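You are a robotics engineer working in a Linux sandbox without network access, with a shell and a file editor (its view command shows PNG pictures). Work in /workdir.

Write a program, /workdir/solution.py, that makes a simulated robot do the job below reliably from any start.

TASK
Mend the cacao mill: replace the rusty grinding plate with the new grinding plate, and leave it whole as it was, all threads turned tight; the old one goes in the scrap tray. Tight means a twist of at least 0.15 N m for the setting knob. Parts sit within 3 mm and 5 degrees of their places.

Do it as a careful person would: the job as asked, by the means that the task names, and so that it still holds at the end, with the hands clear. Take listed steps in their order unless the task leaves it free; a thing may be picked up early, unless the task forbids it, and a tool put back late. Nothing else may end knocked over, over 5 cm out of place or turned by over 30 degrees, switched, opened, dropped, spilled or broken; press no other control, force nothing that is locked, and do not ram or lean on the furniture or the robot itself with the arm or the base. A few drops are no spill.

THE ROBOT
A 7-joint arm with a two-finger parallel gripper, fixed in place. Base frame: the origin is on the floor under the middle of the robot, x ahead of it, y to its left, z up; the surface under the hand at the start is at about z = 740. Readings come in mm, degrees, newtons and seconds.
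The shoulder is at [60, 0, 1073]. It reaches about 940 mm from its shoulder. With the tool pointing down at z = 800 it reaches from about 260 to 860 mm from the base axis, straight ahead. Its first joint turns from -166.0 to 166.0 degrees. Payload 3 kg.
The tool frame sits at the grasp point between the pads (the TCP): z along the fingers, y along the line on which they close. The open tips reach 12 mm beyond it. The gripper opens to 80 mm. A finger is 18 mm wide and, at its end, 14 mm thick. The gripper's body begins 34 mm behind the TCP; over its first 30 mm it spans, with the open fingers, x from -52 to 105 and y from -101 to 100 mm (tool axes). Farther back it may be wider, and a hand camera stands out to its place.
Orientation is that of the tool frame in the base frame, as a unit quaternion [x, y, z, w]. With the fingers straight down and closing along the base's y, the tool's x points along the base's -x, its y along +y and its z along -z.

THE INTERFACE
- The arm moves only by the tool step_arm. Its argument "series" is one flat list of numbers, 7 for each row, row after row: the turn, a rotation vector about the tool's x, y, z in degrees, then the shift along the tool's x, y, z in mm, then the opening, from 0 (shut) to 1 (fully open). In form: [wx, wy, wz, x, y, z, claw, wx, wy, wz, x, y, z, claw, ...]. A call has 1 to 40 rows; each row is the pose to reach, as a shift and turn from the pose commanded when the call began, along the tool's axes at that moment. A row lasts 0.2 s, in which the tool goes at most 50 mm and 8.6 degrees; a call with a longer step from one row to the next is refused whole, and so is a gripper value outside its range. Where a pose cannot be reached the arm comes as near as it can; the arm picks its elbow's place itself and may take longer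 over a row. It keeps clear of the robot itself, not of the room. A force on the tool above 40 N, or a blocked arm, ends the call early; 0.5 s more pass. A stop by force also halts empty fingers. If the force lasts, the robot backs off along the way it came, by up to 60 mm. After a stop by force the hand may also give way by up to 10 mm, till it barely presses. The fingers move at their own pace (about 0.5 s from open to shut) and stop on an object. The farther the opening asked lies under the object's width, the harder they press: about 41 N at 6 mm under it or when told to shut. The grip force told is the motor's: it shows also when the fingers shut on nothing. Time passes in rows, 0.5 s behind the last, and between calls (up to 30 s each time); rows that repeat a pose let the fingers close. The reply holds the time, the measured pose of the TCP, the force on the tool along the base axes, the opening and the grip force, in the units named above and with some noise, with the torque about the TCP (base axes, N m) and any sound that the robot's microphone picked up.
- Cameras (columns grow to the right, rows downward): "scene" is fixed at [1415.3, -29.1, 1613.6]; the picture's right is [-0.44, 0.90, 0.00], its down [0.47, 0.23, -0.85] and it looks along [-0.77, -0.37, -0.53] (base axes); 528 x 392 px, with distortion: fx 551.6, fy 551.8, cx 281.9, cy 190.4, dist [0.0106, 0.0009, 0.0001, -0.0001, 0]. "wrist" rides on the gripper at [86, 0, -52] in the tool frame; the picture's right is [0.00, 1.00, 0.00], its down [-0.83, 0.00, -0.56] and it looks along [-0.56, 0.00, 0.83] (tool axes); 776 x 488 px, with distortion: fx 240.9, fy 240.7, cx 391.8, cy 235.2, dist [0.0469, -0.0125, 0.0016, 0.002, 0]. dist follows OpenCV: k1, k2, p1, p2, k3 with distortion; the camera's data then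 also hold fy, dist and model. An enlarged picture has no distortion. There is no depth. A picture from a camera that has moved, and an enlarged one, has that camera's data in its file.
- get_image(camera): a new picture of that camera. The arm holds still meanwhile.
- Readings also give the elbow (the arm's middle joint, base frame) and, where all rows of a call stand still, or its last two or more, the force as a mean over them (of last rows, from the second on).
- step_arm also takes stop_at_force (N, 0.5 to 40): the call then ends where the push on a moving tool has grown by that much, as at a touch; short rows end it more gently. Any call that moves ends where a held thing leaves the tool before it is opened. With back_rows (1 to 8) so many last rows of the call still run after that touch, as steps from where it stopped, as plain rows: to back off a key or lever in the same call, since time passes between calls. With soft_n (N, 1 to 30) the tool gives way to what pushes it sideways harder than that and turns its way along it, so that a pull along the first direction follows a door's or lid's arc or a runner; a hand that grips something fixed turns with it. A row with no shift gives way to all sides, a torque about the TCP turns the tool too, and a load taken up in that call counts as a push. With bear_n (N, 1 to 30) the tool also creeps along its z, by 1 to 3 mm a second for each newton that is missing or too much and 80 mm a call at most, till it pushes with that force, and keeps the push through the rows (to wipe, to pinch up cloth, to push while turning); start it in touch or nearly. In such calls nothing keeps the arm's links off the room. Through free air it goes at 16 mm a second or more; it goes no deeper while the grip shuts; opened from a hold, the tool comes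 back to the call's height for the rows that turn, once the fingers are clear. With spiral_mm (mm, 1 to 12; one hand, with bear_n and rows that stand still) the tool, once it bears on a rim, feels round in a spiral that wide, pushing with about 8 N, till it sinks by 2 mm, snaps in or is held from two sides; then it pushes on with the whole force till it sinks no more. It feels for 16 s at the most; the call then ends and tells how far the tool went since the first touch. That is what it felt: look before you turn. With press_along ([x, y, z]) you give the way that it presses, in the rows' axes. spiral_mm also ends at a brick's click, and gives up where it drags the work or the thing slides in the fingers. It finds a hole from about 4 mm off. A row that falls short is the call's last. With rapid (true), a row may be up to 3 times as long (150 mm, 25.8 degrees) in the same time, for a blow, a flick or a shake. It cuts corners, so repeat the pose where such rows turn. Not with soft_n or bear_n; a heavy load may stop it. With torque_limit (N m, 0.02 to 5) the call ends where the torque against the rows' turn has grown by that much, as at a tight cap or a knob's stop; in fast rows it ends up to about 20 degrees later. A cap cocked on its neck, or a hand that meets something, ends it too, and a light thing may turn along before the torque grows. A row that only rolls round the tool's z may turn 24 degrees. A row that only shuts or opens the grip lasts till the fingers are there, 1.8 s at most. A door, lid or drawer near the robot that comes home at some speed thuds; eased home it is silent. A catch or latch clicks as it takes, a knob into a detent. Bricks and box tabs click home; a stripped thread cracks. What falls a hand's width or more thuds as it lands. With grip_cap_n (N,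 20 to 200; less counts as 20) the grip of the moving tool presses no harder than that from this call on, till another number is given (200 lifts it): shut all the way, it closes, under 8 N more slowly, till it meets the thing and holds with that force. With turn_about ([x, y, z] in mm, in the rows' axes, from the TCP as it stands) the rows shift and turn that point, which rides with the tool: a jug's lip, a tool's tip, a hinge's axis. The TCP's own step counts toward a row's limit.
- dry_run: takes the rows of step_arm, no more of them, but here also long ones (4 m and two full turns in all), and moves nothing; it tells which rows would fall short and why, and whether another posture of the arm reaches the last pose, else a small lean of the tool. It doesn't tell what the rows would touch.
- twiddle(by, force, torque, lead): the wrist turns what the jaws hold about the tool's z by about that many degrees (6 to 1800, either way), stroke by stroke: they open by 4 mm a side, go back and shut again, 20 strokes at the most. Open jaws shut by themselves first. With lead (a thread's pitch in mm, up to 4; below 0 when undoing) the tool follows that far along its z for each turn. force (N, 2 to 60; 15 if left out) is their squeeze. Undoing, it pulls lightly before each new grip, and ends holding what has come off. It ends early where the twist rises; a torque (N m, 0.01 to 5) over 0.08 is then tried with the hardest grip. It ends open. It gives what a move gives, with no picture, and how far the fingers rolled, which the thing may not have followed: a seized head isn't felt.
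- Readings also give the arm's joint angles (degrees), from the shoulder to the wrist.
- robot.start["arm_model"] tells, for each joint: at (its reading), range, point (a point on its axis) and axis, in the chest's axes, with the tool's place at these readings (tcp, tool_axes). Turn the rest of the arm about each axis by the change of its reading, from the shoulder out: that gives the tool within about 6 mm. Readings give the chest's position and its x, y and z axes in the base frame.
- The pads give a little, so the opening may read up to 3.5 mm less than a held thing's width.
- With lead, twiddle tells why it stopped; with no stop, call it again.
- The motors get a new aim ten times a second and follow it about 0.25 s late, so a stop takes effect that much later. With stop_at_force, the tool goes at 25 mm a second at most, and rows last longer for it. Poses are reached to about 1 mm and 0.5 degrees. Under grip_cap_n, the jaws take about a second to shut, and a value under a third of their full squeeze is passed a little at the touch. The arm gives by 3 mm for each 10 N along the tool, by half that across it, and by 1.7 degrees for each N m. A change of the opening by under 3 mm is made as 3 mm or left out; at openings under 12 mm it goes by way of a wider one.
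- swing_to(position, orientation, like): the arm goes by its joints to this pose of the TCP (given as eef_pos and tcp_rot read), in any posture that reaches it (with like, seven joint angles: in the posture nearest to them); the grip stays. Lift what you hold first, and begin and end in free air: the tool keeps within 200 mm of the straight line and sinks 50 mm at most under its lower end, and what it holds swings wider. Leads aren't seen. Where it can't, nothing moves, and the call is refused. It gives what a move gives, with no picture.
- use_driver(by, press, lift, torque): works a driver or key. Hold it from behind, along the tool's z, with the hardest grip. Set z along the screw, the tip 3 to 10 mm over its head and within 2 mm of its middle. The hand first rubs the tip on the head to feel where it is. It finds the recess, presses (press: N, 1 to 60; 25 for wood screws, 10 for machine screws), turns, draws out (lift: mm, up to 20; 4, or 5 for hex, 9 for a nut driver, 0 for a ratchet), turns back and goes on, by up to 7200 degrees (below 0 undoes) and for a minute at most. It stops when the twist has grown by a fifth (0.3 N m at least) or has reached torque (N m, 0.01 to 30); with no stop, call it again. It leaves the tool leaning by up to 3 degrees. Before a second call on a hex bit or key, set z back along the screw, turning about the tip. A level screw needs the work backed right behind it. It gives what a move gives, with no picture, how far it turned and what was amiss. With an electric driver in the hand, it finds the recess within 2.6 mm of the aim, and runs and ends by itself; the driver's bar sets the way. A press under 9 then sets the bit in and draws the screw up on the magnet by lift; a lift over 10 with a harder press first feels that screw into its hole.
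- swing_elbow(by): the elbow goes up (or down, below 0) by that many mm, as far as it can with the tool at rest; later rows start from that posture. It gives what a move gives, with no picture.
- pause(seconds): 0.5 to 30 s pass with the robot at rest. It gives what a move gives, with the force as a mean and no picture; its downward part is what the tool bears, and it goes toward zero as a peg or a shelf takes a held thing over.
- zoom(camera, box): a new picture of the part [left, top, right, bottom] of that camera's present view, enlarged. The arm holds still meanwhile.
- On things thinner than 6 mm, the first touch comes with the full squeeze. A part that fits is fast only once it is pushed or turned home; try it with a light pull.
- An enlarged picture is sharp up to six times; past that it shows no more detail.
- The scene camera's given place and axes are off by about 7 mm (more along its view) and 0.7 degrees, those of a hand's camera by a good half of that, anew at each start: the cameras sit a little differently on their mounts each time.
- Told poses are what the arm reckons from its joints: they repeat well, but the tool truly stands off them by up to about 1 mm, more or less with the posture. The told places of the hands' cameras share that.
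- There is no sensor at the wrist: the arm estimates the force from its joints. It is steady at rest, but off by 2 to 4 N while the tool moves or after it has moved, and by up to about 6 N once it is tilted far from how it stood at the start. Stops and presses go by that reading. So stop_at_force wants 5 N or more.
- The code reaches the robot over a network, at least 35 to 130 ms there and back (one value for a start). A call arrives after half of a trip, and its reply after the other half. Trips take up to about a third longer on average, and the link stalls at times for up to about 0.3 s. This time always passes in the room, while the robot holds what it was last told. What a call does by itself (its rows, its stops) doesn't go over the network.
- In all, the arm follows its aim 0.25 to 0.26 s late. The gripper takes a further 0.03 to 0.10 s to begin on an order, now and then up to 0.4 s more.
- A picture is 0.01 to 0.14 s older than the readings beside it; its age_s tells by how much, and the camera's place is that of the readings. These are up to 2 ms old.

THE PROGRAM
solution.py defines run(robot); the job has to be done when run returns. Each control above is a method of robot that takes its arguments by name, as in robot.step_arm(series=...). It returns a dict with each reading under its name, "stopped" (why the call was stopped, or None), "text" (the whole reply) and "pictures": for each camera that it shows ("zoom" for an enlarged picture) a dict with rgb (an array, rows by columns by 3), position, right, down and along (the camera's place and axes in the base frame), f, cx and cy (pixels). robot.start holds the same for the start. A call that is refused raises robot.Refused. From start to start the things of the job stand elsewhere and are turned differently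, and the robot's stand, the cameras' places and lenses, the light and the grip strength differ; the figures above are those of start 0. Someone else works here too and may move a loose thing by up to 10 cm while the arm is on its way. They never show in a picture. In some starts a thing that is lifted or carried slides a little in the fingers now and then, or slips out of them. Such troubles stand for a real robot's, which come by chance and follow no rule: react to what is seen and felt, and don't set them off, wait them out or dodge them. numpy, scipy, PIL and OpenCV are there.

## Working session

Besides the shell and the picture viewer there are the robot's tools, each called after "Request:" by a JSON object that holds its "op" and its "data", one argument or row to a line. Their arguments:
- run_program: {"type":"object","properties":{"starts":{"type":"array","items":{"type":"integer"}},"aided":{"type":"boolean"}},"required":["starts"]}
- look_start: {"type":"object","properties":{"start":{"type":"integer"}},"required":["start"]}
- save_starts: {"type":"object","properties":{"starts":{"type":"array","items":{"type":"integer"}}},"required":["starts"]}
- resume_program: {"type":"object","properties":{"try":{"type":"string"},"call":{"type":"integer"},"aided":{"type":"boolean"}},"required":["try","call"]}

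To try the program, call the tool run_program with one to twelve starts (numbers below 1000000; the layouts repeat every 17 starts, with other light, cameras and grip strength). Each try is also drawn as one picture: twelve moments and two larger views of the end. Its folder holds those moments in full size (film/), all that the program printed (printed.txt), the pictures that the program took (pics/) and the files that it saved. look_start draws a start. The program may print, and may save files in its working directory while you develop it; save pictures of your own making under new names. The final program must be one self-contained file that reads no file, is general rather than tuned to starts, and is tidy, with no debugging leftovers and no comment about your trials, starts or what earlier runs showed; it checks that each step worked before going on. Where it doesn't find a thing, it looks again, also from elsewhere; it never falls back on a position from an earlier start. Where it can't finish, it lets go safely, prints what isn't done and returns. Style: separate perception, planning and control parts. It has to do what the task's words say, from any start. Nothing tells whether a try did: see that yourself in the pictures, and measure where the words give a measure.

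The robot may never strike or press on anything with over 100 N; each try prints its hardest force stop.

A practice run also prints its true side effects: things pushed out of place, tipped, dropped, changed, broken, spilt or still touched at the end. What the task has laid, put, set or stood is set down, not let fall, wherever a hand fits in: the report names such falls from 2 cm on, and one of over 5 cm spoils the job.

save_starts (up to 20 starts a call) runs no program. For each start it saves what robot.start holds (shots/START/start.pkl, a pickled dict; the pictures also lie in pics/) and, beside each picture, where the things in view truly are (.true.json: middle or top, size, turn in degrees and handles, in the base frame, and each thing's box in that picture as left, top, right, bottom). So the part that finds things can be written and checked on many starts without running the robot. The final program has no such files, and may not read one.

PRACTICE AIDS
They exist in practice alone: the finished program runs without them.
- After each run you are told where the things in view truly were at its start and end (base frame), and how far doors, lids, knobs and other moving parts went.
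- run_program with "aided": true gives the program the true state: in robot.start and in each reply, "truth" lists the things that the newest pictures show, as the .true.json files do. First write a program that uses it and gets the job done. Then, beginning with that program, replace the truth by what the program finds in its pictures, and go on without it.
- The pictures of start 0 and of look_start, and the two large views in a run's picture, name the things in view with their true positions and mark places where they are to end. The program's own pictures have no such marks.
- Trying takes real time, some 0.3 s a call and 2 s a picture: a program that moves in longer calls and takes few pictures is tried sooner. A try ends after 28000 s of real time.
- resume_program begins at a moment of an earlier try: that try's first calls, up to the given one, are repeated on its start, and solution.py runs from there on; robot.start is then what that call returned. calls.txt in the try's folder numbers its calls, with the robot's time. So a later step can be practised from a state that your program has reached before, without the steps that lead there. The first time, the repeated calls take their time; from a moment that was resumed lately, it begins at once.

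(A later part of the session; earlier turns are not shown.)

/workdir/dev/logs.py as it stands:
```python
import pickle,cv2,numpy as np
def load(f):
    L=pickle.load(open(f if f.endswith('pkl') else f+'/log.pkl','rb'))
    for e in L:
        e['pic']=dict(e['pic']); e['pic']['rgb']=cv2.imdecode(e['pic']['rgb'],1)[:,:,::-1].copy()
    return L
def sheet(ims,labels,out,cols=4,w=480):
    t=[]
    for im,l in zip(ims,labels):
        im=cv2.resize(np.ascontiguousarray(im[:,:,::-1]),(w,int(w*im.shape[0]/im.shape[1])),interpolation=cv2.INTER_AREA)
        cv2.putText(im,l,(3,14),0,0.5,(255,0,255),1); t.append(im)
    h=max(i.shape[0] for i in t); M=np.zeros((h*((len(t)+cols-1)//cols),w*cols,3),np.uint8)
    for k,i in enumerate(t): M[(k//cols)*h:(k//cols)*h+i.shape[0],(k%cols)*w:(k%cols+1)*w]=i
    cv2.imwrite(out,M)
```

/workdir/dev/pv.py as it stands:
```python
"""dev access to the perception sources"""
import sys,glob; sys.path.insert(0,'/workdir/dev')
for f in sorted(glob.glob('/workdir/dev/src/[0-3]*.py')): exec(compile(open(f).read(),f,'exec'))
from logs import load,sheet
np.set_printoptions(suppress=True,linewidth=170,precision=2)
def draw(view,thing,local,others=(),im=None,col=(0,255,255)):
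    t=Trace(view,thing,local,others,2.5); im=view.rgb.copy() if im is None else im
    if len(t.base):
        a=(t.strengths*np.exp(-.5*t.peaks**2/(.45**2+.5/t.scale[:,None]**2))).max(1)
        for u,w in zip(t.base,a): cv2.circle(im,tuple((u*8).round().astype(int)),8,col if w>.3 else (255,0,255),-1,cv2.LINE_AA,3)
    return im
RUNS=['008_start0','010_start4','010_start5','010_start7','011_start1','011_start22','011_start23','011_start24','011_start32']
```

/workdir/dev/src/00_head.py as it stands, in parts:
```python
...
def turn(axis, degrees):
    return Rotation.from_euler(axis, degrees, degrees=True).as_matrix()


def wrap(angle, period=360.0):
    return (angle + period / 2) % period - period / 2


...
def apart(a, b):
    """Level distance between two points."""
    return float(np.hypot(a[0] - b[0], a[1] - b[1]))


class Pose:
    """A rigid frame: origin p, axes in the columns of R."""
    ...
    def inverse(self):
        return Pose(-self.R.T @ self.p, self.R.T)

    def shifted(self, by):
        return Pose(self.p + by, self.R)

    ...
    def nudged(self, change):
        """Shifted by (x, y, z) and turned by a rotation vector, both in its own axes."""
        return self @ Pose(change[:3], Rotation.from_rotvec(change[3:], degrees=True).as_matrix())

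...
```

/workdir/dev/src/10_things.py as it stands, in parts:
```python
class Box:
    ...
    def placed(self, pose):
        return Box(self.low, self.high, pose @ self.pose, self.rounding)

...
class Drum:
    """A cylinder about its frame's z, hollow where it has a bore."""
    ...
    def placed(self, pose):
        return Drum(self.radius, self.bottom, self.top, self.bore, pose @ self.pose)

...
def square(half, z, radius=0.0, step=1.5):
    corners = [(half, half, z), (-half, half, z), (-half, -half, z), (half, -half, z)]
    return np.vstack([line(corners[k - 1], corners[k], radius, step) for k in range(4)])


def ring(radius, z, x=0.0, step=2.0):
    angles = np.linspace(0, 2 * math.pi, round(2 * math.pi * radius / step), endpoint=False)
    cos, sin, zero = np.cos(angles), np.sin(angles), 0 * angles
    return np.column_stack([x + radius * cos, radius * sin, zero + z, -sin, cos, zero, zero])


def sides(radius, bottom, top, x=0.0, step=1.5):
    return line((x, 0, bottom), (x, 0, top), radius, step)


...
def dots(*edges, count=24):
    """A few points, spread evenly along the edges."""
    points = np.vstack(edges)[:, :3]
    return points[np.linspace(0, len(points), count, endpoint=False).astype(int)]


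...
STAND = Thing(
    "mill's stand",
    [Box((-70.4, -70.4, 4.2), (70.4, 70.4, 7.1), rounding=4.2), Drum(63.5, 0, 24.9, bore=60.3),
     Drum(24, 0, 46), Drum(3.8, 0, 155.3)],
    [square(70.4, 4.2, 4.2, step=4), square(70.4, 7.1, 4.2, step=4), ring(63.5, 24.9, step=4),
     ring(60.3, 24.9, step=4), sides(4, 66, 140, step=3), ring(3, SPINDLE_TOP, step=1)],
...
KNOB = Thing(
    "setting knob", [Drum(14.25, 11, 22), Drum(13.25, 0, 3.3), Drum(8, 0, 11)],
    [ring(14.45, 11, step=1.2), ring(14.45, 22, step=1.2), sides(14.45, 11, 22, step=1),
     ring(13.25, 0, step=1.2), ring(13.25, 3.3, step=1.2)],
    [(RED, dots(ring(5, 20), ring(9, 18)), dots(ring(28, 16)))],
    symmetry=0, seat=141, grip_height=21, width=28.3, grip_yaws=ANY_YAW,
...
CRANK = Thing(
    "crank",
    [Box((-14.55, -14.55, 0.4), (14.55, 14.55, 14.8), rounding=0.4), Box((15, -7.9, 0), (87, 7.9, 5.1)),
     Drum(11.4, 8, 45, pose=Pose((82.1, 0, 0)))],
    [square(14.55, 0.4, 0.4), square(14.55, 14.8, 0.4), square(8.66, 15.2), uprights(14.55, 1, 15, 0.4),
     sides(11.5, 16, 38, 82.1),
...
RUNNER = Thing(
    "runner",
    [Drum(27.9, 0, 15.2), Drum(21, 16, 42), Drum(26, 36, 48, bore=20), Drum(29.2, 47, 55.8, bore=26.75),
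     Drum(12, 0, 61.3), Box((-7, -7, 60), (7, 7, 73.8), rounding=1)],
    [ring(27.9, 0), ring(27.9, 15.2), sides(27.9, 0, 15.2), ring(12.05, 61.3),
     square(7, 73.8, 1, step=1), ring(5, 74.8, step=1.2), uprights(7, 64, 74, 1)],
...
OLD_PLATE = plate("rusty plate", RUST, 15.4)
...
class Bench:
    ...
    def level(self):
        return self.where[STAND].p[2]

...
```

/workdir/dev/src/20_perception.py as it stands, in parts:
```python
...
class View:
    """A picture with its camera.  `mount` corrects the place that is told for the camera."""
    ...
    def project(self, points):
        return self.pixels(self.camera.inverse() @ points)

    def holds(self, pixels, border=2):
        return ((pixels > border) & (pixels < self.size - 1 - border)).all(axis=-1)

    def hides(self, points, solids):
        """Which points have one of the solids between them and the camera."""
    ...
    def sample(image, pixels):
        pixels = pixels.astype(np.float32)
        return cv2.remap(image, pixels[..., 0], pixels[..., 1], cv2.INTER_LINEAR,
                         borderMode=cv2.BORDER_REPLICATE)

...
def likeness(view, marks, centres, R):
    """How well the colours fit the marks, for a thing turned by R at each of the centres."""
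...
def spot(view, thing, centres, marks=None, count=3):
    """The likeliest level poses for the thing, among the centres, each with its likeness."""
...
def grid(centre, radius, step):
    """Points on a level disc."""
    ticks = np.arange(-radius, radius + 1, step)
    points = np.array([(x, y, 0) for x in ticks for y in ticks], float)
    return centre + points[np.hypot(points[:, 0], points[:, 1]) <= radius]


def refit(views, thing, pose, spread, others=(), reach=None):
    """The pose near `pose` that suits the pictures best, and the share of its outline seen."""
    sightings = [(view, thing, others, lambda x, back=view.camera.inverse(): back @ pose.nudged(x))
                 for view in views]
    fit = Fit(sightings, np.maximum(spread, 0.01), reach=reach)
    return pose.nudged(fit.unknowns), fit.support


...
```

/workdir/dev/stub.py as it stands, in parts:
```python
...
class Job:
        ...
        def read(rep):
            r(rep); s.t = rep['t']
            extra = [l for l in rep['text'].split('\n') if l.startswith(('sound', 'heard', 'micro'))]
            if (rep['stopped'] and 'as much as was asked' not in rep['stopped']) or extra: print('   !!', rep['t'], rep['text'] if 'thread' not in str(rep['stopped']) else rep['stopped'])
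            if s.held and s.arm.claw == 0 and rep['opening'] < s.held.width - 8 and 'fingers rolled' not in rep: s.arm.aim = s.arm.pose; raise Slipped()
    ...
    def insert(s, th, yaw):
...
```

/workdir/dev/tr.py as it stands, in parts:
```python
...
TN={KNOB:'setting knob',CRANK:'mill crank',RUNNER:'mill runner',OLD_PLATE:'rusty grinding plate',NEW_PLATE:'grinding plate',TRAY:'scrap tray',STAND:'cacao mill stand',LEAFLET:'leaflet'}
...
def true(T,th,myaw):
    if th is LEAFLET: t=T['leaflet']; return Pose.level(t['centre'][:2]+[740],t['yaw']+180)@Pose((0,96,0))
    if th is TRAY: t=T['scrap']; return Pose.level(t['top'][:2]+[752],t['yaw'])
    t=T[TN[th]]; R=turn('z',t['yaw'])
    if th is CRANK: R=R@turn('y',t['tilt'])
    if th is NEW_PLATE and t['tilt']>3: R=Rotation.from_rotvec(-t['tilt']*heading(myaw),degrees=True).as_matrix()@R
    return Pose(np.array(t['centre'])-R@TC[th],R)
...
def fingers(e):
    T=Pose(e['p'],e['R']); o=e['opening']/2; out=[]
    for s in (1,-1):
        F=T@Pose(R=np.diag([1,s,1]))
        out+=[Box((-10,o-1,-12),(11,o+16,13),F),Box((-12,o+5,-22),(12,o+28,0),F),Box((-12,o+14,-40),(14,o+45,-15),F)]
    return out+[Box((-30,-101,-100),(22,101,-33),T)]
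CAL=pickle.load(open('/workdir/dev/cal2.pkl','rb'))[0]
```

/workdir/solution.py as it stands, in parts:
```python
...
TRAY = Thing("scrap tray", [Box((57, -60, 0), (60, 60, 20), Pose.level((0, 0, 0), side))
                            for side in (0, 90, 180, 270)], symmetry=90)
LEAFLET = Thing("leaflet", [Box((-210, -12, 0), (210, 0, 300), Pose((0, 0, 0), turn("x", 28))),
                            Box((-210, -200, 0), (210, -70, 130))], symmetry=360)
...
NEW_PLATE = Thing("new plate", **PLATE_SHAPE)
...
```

```bash
cd /workdir; python - <<'E'
s=open('/workdir/dev/src/10_things.py').read()
s=s.replace('''    "setting knob", [Drum(14.25, 11, 22), Drum(13.25, 0, 3.3), Drum(8, 0, 11)],
    [ring(14.45, 11, step=1.2), ring(14.45, 22, step=1.2), sides(14.45, 11, 22, step=1),
     ring(13.25, 0, step=1.2), ring(13.25, 3.3, step=1.2)],''','''    "setting knob", [Drum(13.9, 11.4, 22), Drum(12.9, 11.4, 23.9), Drum(12.7, 0, 2.85), Drum(8, 0, 11.4)],
    [ring(14.2, 11.4, step=1.2), ring(13, 24, step=1.2), sides(14.6, 12.4, 21, step=1),
     ring(13, 0, step=1.2), ring(12.7, 2.85, step=1.2)],''')
open('/workdir/dev/src/10_things.py','w').write(s)
E
cat > /tmp/t8.py <<'E'
import sys; sys.path.insert(0,'/workdir/dev')
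from tr import *
import time
for r in RUNS:
    L=load('/workdir/runs/'+r); m=L[1]['truth']['mill runner']; P0=Pose.level(m['centre'][:2]+[752],m['yaw']); P=P0.nudged([3,-4,0,0,0,1])
    V=[View(e['pic'],near=fingers(e)) for e in L if e['tag']=='calibzoom']; W=[View(e['pic'],near=fingers(e)) for e in L if e['tag']=='calib']
    H=[View(e['pic'],near=fingers(e)) for e in L if e['tag']=='hover setting knob'][:1]
    parts={t:Pose((0,0,t.seat),turn('y',2) if t is CRANK else None) for t in (OLD_PLATE,RUNNER,CRANK,KNOB)}; parts[STAND]=Pose()
    def others(t): return [s for u in parts if u is not t for s in u.placed(P@parts[u])]
    A=[];b=[]; t0=time.time()
    for v in V:
        Q,s=refit([v],STAND,P,[12,12,12,0,0,3],others(STAND),reach=17); A.append(np.c_[-v.camera.R,np.eye(3)[:,:2]]); b.append(Q.p-P.p)
    x=np.linalg.lstsq(np.vstack(A),np.concatenate(b),rcond=None)[0]; P=P.shifted([*x[3:],0]); first=[*x[:3],0,0,0,0,0,0,0]
    def joint(S,first,zs=1):
        def pl(v,t): return lambda x: v.camera.nudged(x[:6]).inverse()@P.nudged([*x[6:9],0,0,x[9]])@parts[t]
        return Fit([(v,t,others(t),pl(v,t)) for v,t in S],[5,5,5,.6,.6,.6,10,10,zs,3],first=first)
    def show(n,f): print('   ',n,f.unknowns[:6]-CAL[r],'stand',(P@f.unknowns[6:9]-P0.p),round(f.support,2))
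    print(r); f=joint([(v,STAND) for v in V],first); show('stand ',f)
    g=joint([(v,STAND) for v in V]+[(v,t) for v in W for t in (CRANK,KNOB,RUNNER)],f.unknowns); show('+wide ',g)
    g=joint([(v,t) for v in V for t in parts]+[(v,t) for v in W for t in (CRANK,KNOB,RUNNER)],f.unknowns); show('+all  ',g)
E
python /tmp/t8.py
```

```text
008_start0
    stand  [ 0.1   0.21 -0.71 -0.03 -0.06  0.07] stand [-0.03 -0.82  0.18] 0.69
    +wide  [-0.05  0.42 -0.68  0.01 -0.04  0.11] stand [ 0.02 -0.87  0.19] 0.58
    +all   [-0.06  0.3  -0.62 -0.   -0.06  0.14] stand [ 0.02 -0.9   0.14] 0.58
010_start4
    stand  [-0.01  0.26 -0.55 -0.06 -0.03  0.02] stand [ 0.28 -1.15  0.3 ] 0.68
    +wide  [ 0.25  0.39 -0.54 -0.02 -0.11  0.07] stand [ 0.41 -1.01  0.07] 0.57
    +all   [ 0.1   0.17 -0.35 -0.04 -0.08  0.07] stand [ 0.42 -0.96 -0.16] 0.59
010_start5
    stand  [-0.06 -0.8  -0.48 -0.2   0.05 -0.09] stand [ 0.5  -0.26 -0.11] 0.7
    +wide  [ 0.11  0.49 -0.09  0.07 -0.04  0.01] stand [ 0.6  -0.3  -0.04] 0.59
    +all   [ 0.04  0.41 -0.16  0.06 -0.05  0.06] stand [ 0.65 -0.35  0.02] 0.6
010_start7
    stand  [ 0.24 -0.54 -0.13 -0.13 -0.06 -0.03] stand [ 0.95 -0.06  0.33] 0.77
    +wide  [ 0.29  0.86 -0.4   0.1  -0.09 -0.  ] stand [ 0.83 -0.11  0.8 ] 0.64
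    +all   [ 0.04  0.89 -0.75  0.08 -0.04  0.02] stand [ 0.76 -0.14  0.98] 0.63
011_start1
    stand  [-0.23 -0.03 -0.29 -0.05  0.03  0.09] stand [-0.64 -0.58  0.19] 0.74
    +wide  [ 0.29  0.05 -0.33 -0.05 -0.04 -0.01] stand [-0.71 -0.6   0.08] 0.65
    +all   [ 0.2   0.09 -0.38 -0.04 -0.03 -0.  ] stand [-0.7  -0.6   0.09] 0.65
011_start22
    stand  [ 0.23 -0.07 -0.37 -0.05  0.09 -0.18] stand [ 0.67 -1.74  0.19] 0.7
    +wide  [ 0.46  0.17 -0.44 -0.01 -0.04 -0.06] stand [ 0.67 -1.69  0.12] 0.64
    +all   [ 0.34  0.1  -0.55 -0.03 -0.04 -0.01] stand [ 0.7  -1.69  0.1 ] 0.65
011_start23
    stand  [-0.24 -0.2  -0.8  -0.13 -0.06  0.24] stand [-0.66  0.33  0.41] 0.76
    +wide  [ 0.12  0.04 -0.6  -0.08 -0.1   0.14] stand [-0.66  0.39  0.09] 0.63
    +all   [ 0.02  0.01 -0.6  -0.09 -0.05  0.08] stand [-0.66  0.43  0.01] 0.62
011_start24
    stand  [ 0.18  0.14 -0.48 -0.03  0.05 -0.16] stand [-0.01  0.61  0.4 ] 0.72
    +wide  [-0.23  0.1  -0.66 -0.06 -0.04  0.19] stand [-0.06  0.54  0.31] 0.65
    +all   [-0.3   0.14 -0.74 -0.06 -0.04  0.21] stand [-0.08  0.53  0.28] 0.66
011_start32
    stand  [-0.01  0.02 -0.54 -0.07 -0.03  0.2 ] stand [-0.48  0.4   0.42] 0.71
    +wide  [ 0.39  0.49 -0.47  0.03 -0.09  0.14] stand [-0.47  0.37  0.35] 0.64
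    +all   [ 0.32  0.47 -0.54  0.02 -0.08  0.14] stand [-0.47  0.34  0.32] 0.64
```

```bash
cd /workdir; cat > /tmp/t9.py <<'E'
import sys; sys.path.insert(0,'/workdir/dev')
from tr import *
import time
out={}
for r in RUNS:
    L=load('/workdir/runs/'+r); m=L[1]['truth']['mill runner']; myaw=m['yaw']; M=Pose.level(m['centre'][:2]+[752],myaw)
    v=View(L[0]['pic'],Pose().nudged(CAL[r])); cast=np.median(v.sample(v.tones,v.project(M@dots(square(95,0),count=60))[None])[0],axis=0)-[5,*WOOD]
    for k,e in enumerate(L):
        if not('wide' in e['tag'] or e['tag'] in('survey',)): continue
        if k%2 and k: continue
        v=View(e['pic'],Pose().nudged(CAL[r]),fingers(e),cast); T=Pose(e['p'],e['R'])
        for th in (KNOB,CRANK,RUNNER,OLD_PLATE,NEW_PLATE,TRAY):
            if TN[th] not in e['truth']: continue
            P=true(e['truth'],th,myaw); u=v.project(P.p)
            others=[s for t in (KNOB,CRANK,RUNNER,OLD_PLATE,NEW_PLATE,STAND,TRAY) if t is not th and TN[t] in e['truth'] for s in t.placed(true(e['truth'],t,myaw))]
            if P.p[2]>760 or not v.holds(u,30) or np.linalg.norm(v.camera.p-P.p)>520 or v.hides(np.array([P@[0,0,26]]),others+v.near)[0]: continue
            t=time.time(); C=grid(np.array([*P.p[:2]+[41,-33],752]),400 if k==0 else 200,5 if th is not TRAY else 8); f=spot(v,th,C); t=time.time()-t
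            d=[apart(Q.p,P.p) for Q,_ in f]; rank=next((i for i,x in enumerate(d) if x<14),9)
            Q=f[rank][0] if rank<9 else P
            out.setdefault(th.name,[]).append([rank,d[rank] if rank<9 else 0,abs(wrap(Q.yaw-P.yaw,th.symmetry)) if th in(CRANK,TRAY) else 0,f[min(rank,2)][1],t])
            if rank>0: print(r,k,e['tag'],th.name,rank,np.round(d),np.array([x[1] for x in f]),round(np.linalg.norm(v.camera.p-P.p)),likeness(v,th.marks,P.p[None],P.R))
for k,a in out.items():
    a=np.array(a); print(k,len(a),'rank0',(a[:,0]==0).sum(),'miss',(a[:,0]==9).sum(),'maxerr',a[:,1:3].max(0),'score',a[a[:,0]<9,3].min().round(2),np.median(a[:,3]).round(2),'t',a[:,4].max().round(1))
E
python /tmp/t9.py
```

```text
008_start0 0 survey scrap tray 1 [312.   7. 325.] [0.29 0.25 0.15] 462 [0.21]
011_start1 0 survey scrap tray 1 [310.  10. 298.] [0.3  0.24 0.17] 463 [0.18]
011_start1 18 hover wide setting knob 2 [184. 218.  11.] [0.26 0.26 0.21] 400 [0.]
011_start1 18 hover wide scrap tray 1 [26. 10. 49.] [0.15 0.1  0.08] 435 [0.06]
011_start1 26 hover wide new plate 1 [127.   7. 229.] [0.4  0.15 0.12] 385 [0.19]
011_start22 38 hover wide crank 9 [82. 87. 92.] [0.14 0.12 0.09] 355 [0.]
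011_start22 40 hover wide crank 9 [82. 87. 92.] [0.14 0.1  0.09] 354 [0.]
011_start22 52 tray wide crank 9 [97. 81. 79.] [0.16 0.14 0.12] 355 [0.]
011_start22 78 over mill wide crank 9 [ 94.  81. 104.] [0.15 0.14 0.12] 355 [0.]
011_start23 18 hover wide new plate 2 [206. 168.   7.] [0.16 0.15 0.15] 426 [0.11]
011_start23 18 hover wide scrap tray 9 [15. 24. 40.] [0.11 0.08 0.06] 442 [0.02]
011_start24 18 hover wide scrap tray 1 [29. 13. 43.] [0.15 0.12 0.09] 435 [0.05]
011_start24 34 hover wide crank 1 [136.   4.  60.] [0.3  0.26 0.14] 317 [0.28]
011_start32 34 hover wide setting knob 9 [138. 152. 163.] [0.25 0.19 0.14] 343 [0.]
011_start32 50 over mill wide crank 9 [229. 148. 129.] [0.17 0.09 0.08] 341 [0.]
new plate 27 rank0 25 miss 0 maxerr [11.4  0. ] score 0.07 0.27 t 0.2
scrap tray 22 rank0 17 miss 1 maxerr [12.73 15.  ] score 0.09 0.32 t 0.7
setting knob 24 rank0 22 miss 1 maxerr [12.04  0.  ] score 0.21 0.59 t 0.0
crank 15 rank0 9 miss 5 maxerr [4.47 5.  ] score 0.22 0.23 t 1.3
rusty plate 2 rank0 2 miss 0 maxerr [12.04  0.  ] score 0.18 0.33 t 0.0
runner 6 rank0 6 miss 0 maxerr [4.47 0.  ] score 1.11 1.14 t 0.0
```

```bash
cd /workdir; tail -50 solution.py | cut -c1-260; tail -45 runs/012_start22/printed.txt | cut -c1-220
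```

```text
        def step(th, then):
            for k in range(4):
                try:
                    if then == 'fit': s.insert(th, s.bench_pick(th, [None] if th is KNOB else [s.myaw + k for k in ((0, 90, 180, 270) if th is NEW_PLATE else (0,))]))
                    else: s.mill_pick(th); then()
                    return
                except Slipped:
                    s.say('SLIPPED', th.name); s.held = None; s.robot.pause(seconds=1); s.shot('slipped'); s.note(s.robot.get_image(camera='scene'))
                    print('   now', s.T[TN[th]]); b.where[th] = s.true(th); a.jaws(80); a.line(a.aim.raised(30))
                    P, c = s.plan.viewpoints(b.where[th].p, 200); c += [p.angle_to(a.pose) / 60 for p in P]
                    s.travel(P[s.plan.cheapest(c, 'view')]); s.shot('fallen wide'); s.shot('fallen', np.array(s.T[TN[th]]['centre']), 60); print('   now', s.T[TN[th]]); b.where[th] = s.true(th)
                    if s.T[TN[th]]['tilt'] > 25: raise Trouble('tipped')
        for th in (KNOB, CRANK, RUNNER): step(th, lambda: s.park(th))
        step(OLD_PLATE, tray)
        b.where[NEW_PLATE] = s.true(NEW_PLATE)
        for th in (NEW_PLATE, RUNNER, CRANK, KNOB): step(th, 'fit')

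def run(robot):
    try: Job(robot).run()
    except Exception:
        import traceback, sys; traceback.print_exc(file=sys.stdout)
    print('END')
    pickle.dump(LOG, open('log.pkl', 'wb'))

def run(robot):
    s = Job(robot); a = s.arm; b = s.bench
    m = s.T['mill runner']; s.myaw = m['yaw']; M = b.where[STAND] = Pose.level(m['centre'][:2] + [752], m['yaw'])
    for th in (KNOB, CRANK, RUNNER): b.where[th] = s.true(th)
    mid = s.kin.bearing(M.p) + 45
    def at(y, z): return Pose.hand(M.p + [0, 0, z], mid + y)
    def roll(by, **k):
        n = math.ceil(abs(by) / 20); base = a.aim
        ser = [v for i in list(range(n)) + [n - 1] for v in (0, 0, -by * (i + 1) / n, 0, 0, 0, a.claw)]
        rep = robot.step_arm(series=[float(v) for v in ser], **k); a.read(rep)
        a.aim = base @ Pose((0, 0, 0), turn('z', -by)) if not rep['stopped'] and 'soft_n' not in k else a.pose
        return rep
    def st():
        s.shot('x'); print('     ', [(s.T[n]['centre'], s.T[n]['yaw']) for n in ('setting knob', 'cacao mill stand', 'mill crank')])
    a.claw = 42 / 80; s.travel(at(-80, 162 + 40)); a.line(at(-80, 162)); z = 162
    for k in range(9):
        a.settle(at(-80, z)); s.say('open')
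        a.jaws(0); s.say('shut')
        rep = roll(160, **({} if k < 3 else dict(soft_n=3) if k < 6 else dict(torque_limit=0.5))); s.say('rolled', rep['wrist_torque']); z += 0.55
        a.jaws(42); st(); roll(-160)
    a.settle(at(-60, z))
    for k in range(4):
        r = a.twiddle(by=-120, lead=-THREAD_PITCH, force=30); s.say('tw', r['fingers rolled'], r.get('strokes'), r['stopped']); st()
        if r['stopped']: break
        a.settle(at(-60, z)); z += .4
    r = a.twiddle(by=-360, lead=-THREAD_PITCH, force=30); s.say('tw', r['fingers rolled'], r.get('strokes'), r['stopped']); st()
  16.4 rolled [0.02, 0.14, -0.01] tcp [518.7 654.2 914.2] [-179.4   -0.     0. ] q [  41   67   35   41  -33   78 -117] F [6.4 1.4 0.2] o 26.2 gap 91
      [([517.0, 655.0, 905.0], 70.0), ([517.0, 655.0, 830.0], -90.0), ([518.0, 615.0, 898.0], -89.0)]
  25.9 open tcp [517.3 654.9 914.4] [20.4 -0.4 -0.1] q [ 49  64  15  42 -13  76  38] F [ 1.1  0.2 -0.9] o 42.2 gap 90
  27.5 shut tcp [517.5 654.3 914.2] [20.4 -0.2 -0.1] q [ 49  64  15  42 -13  76  38] F [ 0.8 -1.6 -0.7] o 28.1 gap 91
  29.9 rolled [0.05, 0.1, 0.04] tcp [518.4 654.4 914.8] [-179.7   -0.3    0.1] q [  42   66   31   42  -29   77 -117] F [ 4.1  1.6 -0.9] o 28.1 gap 92
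      [([517.0, 655.0, 906.0], -129.0), ([517.0, 655.0, 830.0], -90.0), ([517.0, 615.0, 897.0], -89.0)]
  39.6 open tcp [516.4 655.3 915.1] [20.3 -0.1  0. ] q [ 50  63  11  42 -10  75  38] F [ 0.2 -0.3 -0.2] o 42.2 gap 91
  41.2 shut tcp [517. 654. 915.] [19.8 -0.2 -0.2] q [ 50  63  11  42 -10  75  38] F [-1.9 -5.2  1. ] o 27.4 gap 92
  43.6 rolled [0.02, 0.0, 0.01] tcp [518.1 654.7 915.2] [-179.4   -0.2    0.1] q [  43   66   29   42  -27   77 -118] F [ 0.6 -3.6 -0.4] o 26.2 gap 92
      [([517.0, 655.0, 906.0], 25.0), ([517.0, 655.0, 830.0], -90.0), ([517.0, 615.0, 897.0], -90.0)]
  53.1 open tcp [517.  655.9 916.3] [20.  -0.1  0.4] q [ 50  64  13  42 -11  75  38] F [-0.6 -1.5  0.6] o 42.2 gap 92
  54.7 shut tcp [516.8 654.1 915.2] [20.  -0.3  0.2] q [ 50  63  13  43 -12  75  38] F [-2.4 -3.3  1.3] o 28.1 gap 91
  57.4 rolled [0.12, -0.11, 0.01] tcp [519.3 654.6 915.8] [-179.3    0.     0.3] q [  44   67   30   40  -28   78 -118] F [ 0.4 -5.3  0.8] o 28.1 gap 93
      [([517.0, 655.0, 907.0], -174.0), ([517.0, 655.0, 830.0], -90.0), ([517.0, 615.0, 897.0], -90.0)]
  64.8 open tcp [516.9 654.9 915.9] [20.  -0.1  0.1] q [51 63 10 42 -9 75 38] F [0.1 0.3 0. ] o 42.2 gap 93
  66.4 shut tcp [517.  654.3 916.1] [20.  -0.1  0. ] q [51 63 10 43 -9 75 38] F [ 0.3 -1.5  0.3] o 27.4 gap 92
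  69.1 rolled [0.06, 0.01, -0.03] tcp [518.  654.3 916.5] [-179.7    0.1   -0.1] q [  44   66   28   41  -26   77 -118] F [ 1.4 -0.2  1.2] o 26.2 gap 92
      [([517.0, 655.0, 907.0], -20.0), ([517.0, 655.0, 830.0], -90.0), ([516.0, 615.0, 897.0], -90.0)]
  74.3 open tcp [517.1 654.9 916.6] [20.   0.   0.1] q [52 63  8 43 -7 75 37] F [0.2 0.2 0.1] o 42.2 gap 94
  75.9 shut tcp [517.1 654.4 916.5] [19.9 -0.   0. ] q [52 63  8 43 -7 75 37] F [ 0.2 -1.6  0.2] o 28.1 gap 93
  78.7 rolled [-0.28, -0.11, -0.01] tcp [518.6 654.6 917.1] [-179.7   -0.2   -0.1] q [  44   65   27   42  -25   76 -118] F [1.9 3.2 0.7] o 28.1 gap 94
      [([517.0, 655.0, 908.0], 141.0), ([517.0, 655.0, 830.0], -90.0), ([516.0, 615.0, 897.0], -90.0)]
  88.3 open tcp [517.1 655.5 916.9] [19.9 -0.2 -0.2] q [52 64  6 41 -6 76 37] F [ 0.5 -0.1  0.5] o 42.2 gap 93
  90.0 shut tcp [517.5 654.2 917. ] [20.2 -0.3 -0.3] q [52 64  6 41 -6 76 37] F [ 0.2 -2.3  0.6] o 27.4 gap 95
  92.4 rolled [0.11, 0.09, 0.13] tcp [517.8 654.3 917.5] [-179.5   -0.2    0. ] q [  45   65   25   42  -24   77 -119] F [ 1.8 -4.2  1.8] o 26.2 gap 94
      [([517.0, 655.0, 908.0], -65.0), ([517.0, 655.0, 830.0], -90.0), ([516.0, 615.0, 897.0], -90.0)]
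  99.7 open tcp [516.8 654.8 918.1] [20.1  0.2  0.2] q [53 62  5 44 -5 74 36] F [-0.5 -0.8  0.1] o 42.6 gap 95
 101.3 shut tcp [517.1 654.3 918.1] [20.1  0.1  0.1] q [53 62  5 44 -5 74 36] F [-0.3 -1.8  0.4] o 28.1 gap 94
 103.7 rolled [-0.02, -0.07, 0.12] tcp [518.9 654.5 918.5] [179.9  -0.3   0.1] q [  45   65   24   42  -23   77 -118] F [5.8 1.7 0.2] o 28.1 gap 96
      [([517.0, 655.0, 909.0], 96.0), ([517.0, 655.0, 830.0], -90.0), ([516.0, 615.0, 897.0], -90.0)]
 112.3 open tcp [517.1 654.9 918.7] [20.1  0.   0.2] q [53 62  5 43 -4 74 36] F [ 0.3 -1.3 -0.1] o 42.2 gap 94
 114.0 shut tcp [517.2 654.5 918.7] [20.   0.   0.2] q [53 62  5 44 -4 74 36] F [ 0.6 -3.1 -0.1] o 27.4 gap 95
 116.4 rolled [-0.08, -0.05, -0.01] tcp [517.6 654.7 918.9] [-179.8   -0.3   -0.1] q [  45   64   24   43  -22   76 -119] F [ 4.   3.5 -0.3] o 26.2 gap 95
      [([517.0, 655.0, 910.0], -110.0), ([517.0, 655.0, 830.0], -90.0), ([516.0, 615.0, 897.0], -90.0)]
 137.3 tw -120.0 2 None tcp [518.5 654.2 918.7] [160.5  -0.2  -0. ] q [  46   64   21   42  -20   76 -100] F [-0.7 -0.4  0.3] o 42.6 gap 96
      [([517.0, 655.0, 910.0], 3.0), ([517.0, 655.0, 830.0], -90.0), ([516.0, 615.0, 897.0], -90.0)]
 158.2 tw -120.0 2 None tcp [518.5 654.3 919.4] [159.7  -0.    0. ] q [ 46  64  21  42 -20  76 -99] F [-0.6 -0.3 -0.8] o 44.1 gap 96
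      [([517.0, 655.0, 910.0], 124.0), ([517.0, 655.0, 830.0], -90.0), ([516.0, 615.0, 897.0], -90.0)]
 174.4 tw -120.0 2 None tcp [517.9 654.4 919.6] [160.5  -0.2   0.1] q [  46   64   21   42  -19   76 -100] F [ 0.3 -0.3 -0.6] o 44.1 gap 96
      [([517.0, 655.0, 911.0], -116.0), ([517.0, 655.0, 830.0], -90.0), ([516.0, 615.0, 897.0], -90.0)]
 195.7 tw -120.0 2 None tcp [518.  654.5 920.2] [160.3  -0.1  -0. ] q [  46   64   21   42  -19   76 -100] F [-0.3 -0.8 -0.6] o 41.4 gap 97
      [([517.0, 655.0, 911.0], 3.0), ([517.0, 655.0, 830.0], -90.0), ([516.0, 615.0, 897.0], -90.0)]
   !! 225.4 it has come off its thread and is still held
 225.4 tw -360.0 3 it has come off its thread and is still held tcp [518.6 654.6 926.1] [-139.8   -0.3    0.1] q [  44   64   26   42  -25   77 -158] F [ 0.3 -1.9 -1.9] o 28.1 gap 102
      [([518.0, 655.0, 917.0], 4.0), ([517.0, 655.0, 830.0], -90.0), ([516.0, 615.0, 897.0], -90.0)]
```

```bash
cd /workdir; cat > /tmp/t10.py <<'E'
import sys; sys.path.insert(0,'/workdir/dev')
from tr import *
out={}
for r in RUNS:
    L=load('/workdir/runs/'+r); m=L[1]['truth']['mill runner']; myaw=m['yaw']; M=Pose.level(m['centre'][:2]+[752],myaw)
    v=View(L[0]['pic'],Pose().nudged(CAL[r])); cast=np.median(v.sample(v.tones,v.project(M@dots(square(95,0),count=60))[None])[0],axis=0)-[5,*WOOD]
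    for k,e in enumerate(L):
        v=View(e['pic'],Pose().nudged(CAL[r]),fingers(e),cast)
        for th in (OLD_PLATE,NEW_PLATE,KNOB,TRAY):
            if not(e['tag'].endswith(th.name) or (k==0 and th in(NEW_PLATE,TRAY)) or (th is TRAY and 'tray' in e['tag'])): continue
            P=true(e['truth'],th,myaw); out.setdefault(th.name,[]).append(np.median(v.sample(v.tones,v.project(P@th.marks[0][1])[None])[0],axis=0))
        if e['tag']=='over mill wide' or e['tag']=='over tray wide':
            th=STAND if 'mill' in e['tag'] else TRAY
            if TN[th] not in e['truth']: continue
            P=true(e['truth'],th,myaw); others=[s for t in (KNOB,CRANK,RUNNER,OLD_PLATE,NEW_PLATE) if TN[t] in e['truth'] for s in t.placed(true(e['truth'],t,myaw))]
            Q,s=refit([v],th,P.nudged([3,-3,0,0,0,2]),[6,6,.3,0,0,4],others,reach=10); print(r,e['tag'],Q.p-P.p,round(wrap(Q.yaw-P.yaw),1),round(s,2))
        if k==0:
            P=true(e['truth'],TRAY,myaw);Q,s=refit([v],TRAY,P.nudged([6,-6,0,0,0,6]),[12,12,.3,0,0,10],[],reach=20); print(r,'survey tray',Q.p-P.p,round(wrap(Q.yaw-P.yaw),1),round(s,2),end=' ')
            P=true(L[1]['truth'] if 'leaflet' in L[1]['truth'] else e['truth'],LEAFLET,myaw);Q,s=refit([v],LEAFLET,P.nudged([20,-20,0,0,0,3]),[30,30,1,3,0,6],[],reach=45); print('leaflet',Q.p-P.p,round(wrap(Q.yaw-P.yaw),1),round(Q.tilt,1),round(s,2))
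for k,a in out.items(): a=np.array(a); print(k,len(a),a.min(0),np.median(a,0),a.max(0))
E
python /tmp/t10.py
```

```text
008_start0 survey tray [ 6.96  2.56 -0.04] 0.2 0.4 leaflet [-0.33 -2.49  1.45] -0.1 3.9 0.59
008_start0 over mill wide [ 0.38 -0.12 -0.01] 0.1 0.59
008_start0 over mill wide [ 0.46 -0.78 -0.11] 0.1 0.61
010_start4 survey tray [-2.43  9.59 -0.01] 1.0 0.41 leaflet [ 0.53 -2.51  0.86] 0.0 2.2 0.67
010_start4 over mill wide [ 0.23 -0.61 -0.01] 0.0 0.59
010_start4 over mill wide [ 0.3  -1.16 -0.13] 0.1 0.63
010_start4 over mill wide [-0.15 -2.18 -0.01] 0.2 0.26
010_start4 over mill wide [ 0.34 -1.34 -0.17] 0.0 0.52
010_start5 survey tray [-0.16  3.52  0.04] 0.3 0.39 leaflet [1.7  1.61 0.95] -0.4 1.6 0.65
010_start7 survey tray [ 0.2  -0.27 -0.01] 1.0 0.44 leaflet [3.22 1.97 0.55] -0.2 3.0 0.62
011_start1 survey tray [ 2.46 -0.73 -0.01] 0.0 0.41 leaflet [-1.38  0.44  2.75] 0.2 1.2 0.56
011_start1 over tray wide [-0.61 -0.84 -0.17] 0.1 0.57
011_start1 over mill wide [-0.77 -0.55 -0.03] 0.1 0.73
011_start22 survey tray [-1.26 -1.82 -0.01] 0.0 0.42 leaflet [ 1.94 -0.83  1.  ] -0.4 0.6 0.7
011_start22 over tray wide [ 0.26 -1.51 -0.09] -0.1 0.61
011_start22 over mill wide [ 0.14 -0.83  0.  ] -0.0 0.65
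011_start22 over mill wide [ 0.76 -2.11 -0.07] -0.1 0.6
011_start22 over mill wide [ 0.82 -2.05 -0.01] 0.0 0.48
011_start22 over mill wide [ 0.75 -1.72 -0.01] -0.0 0.6
011_start23 survey tray [ 2.75 -2.24  0.07] 0.0 0.38 leaflet [-1.7   0.17  0.67] 0.2 0.4 0.48
011_start24 survey tray [-0.39 -0.04 -0.02] 0.1 0.44 leaflet [1.42 2.42 0.81] -0.3 2.3 0.62
011_start24 over tray wide [-0.58  0.45 -0.11] 0.1 0.64
011_start32 survey tray [-0.8   1.43 -0.02] 0.0 0.39 leaflet [-0.94 -2.3   1.53] 0.1 0.9 0.68
011_start32 over tray wide [-0.37 -0.28  0.  ] 0.0 0.55
011_start32 over mill wide [-0.11  0.76  0.  ] 0.2 0.62
011_start32 over mill wide [-0.74  0.49  0.01] 0.2 0.65
011_start32 over mill wide [-0.61  0.3  -0.01] 0.3 0.5
011_start32 over mill wide [-0.48  0.06 -0.01] 0.2 0.63
new plate 62 [ 3.84 -0.05 -0.1 ] [ 4.77  0.03 -0.03] [5.34 0.06 0.08]
scrap tray 18 [ 4.01  0.03 -0.77] [ 4.55  0.17 -0.71] [ 5.28  0.19 -0.03]
setting knob 67 [ 3.6   0.19 -0.14] [ 4.11  0.67 -0.05] [4.61 0.96 0.09]
rusty plate 50 [ 3.77  0.23 -0.33] [ 4.44  0.29 -0.28] [ 5.12  0.34 -0.24]
```

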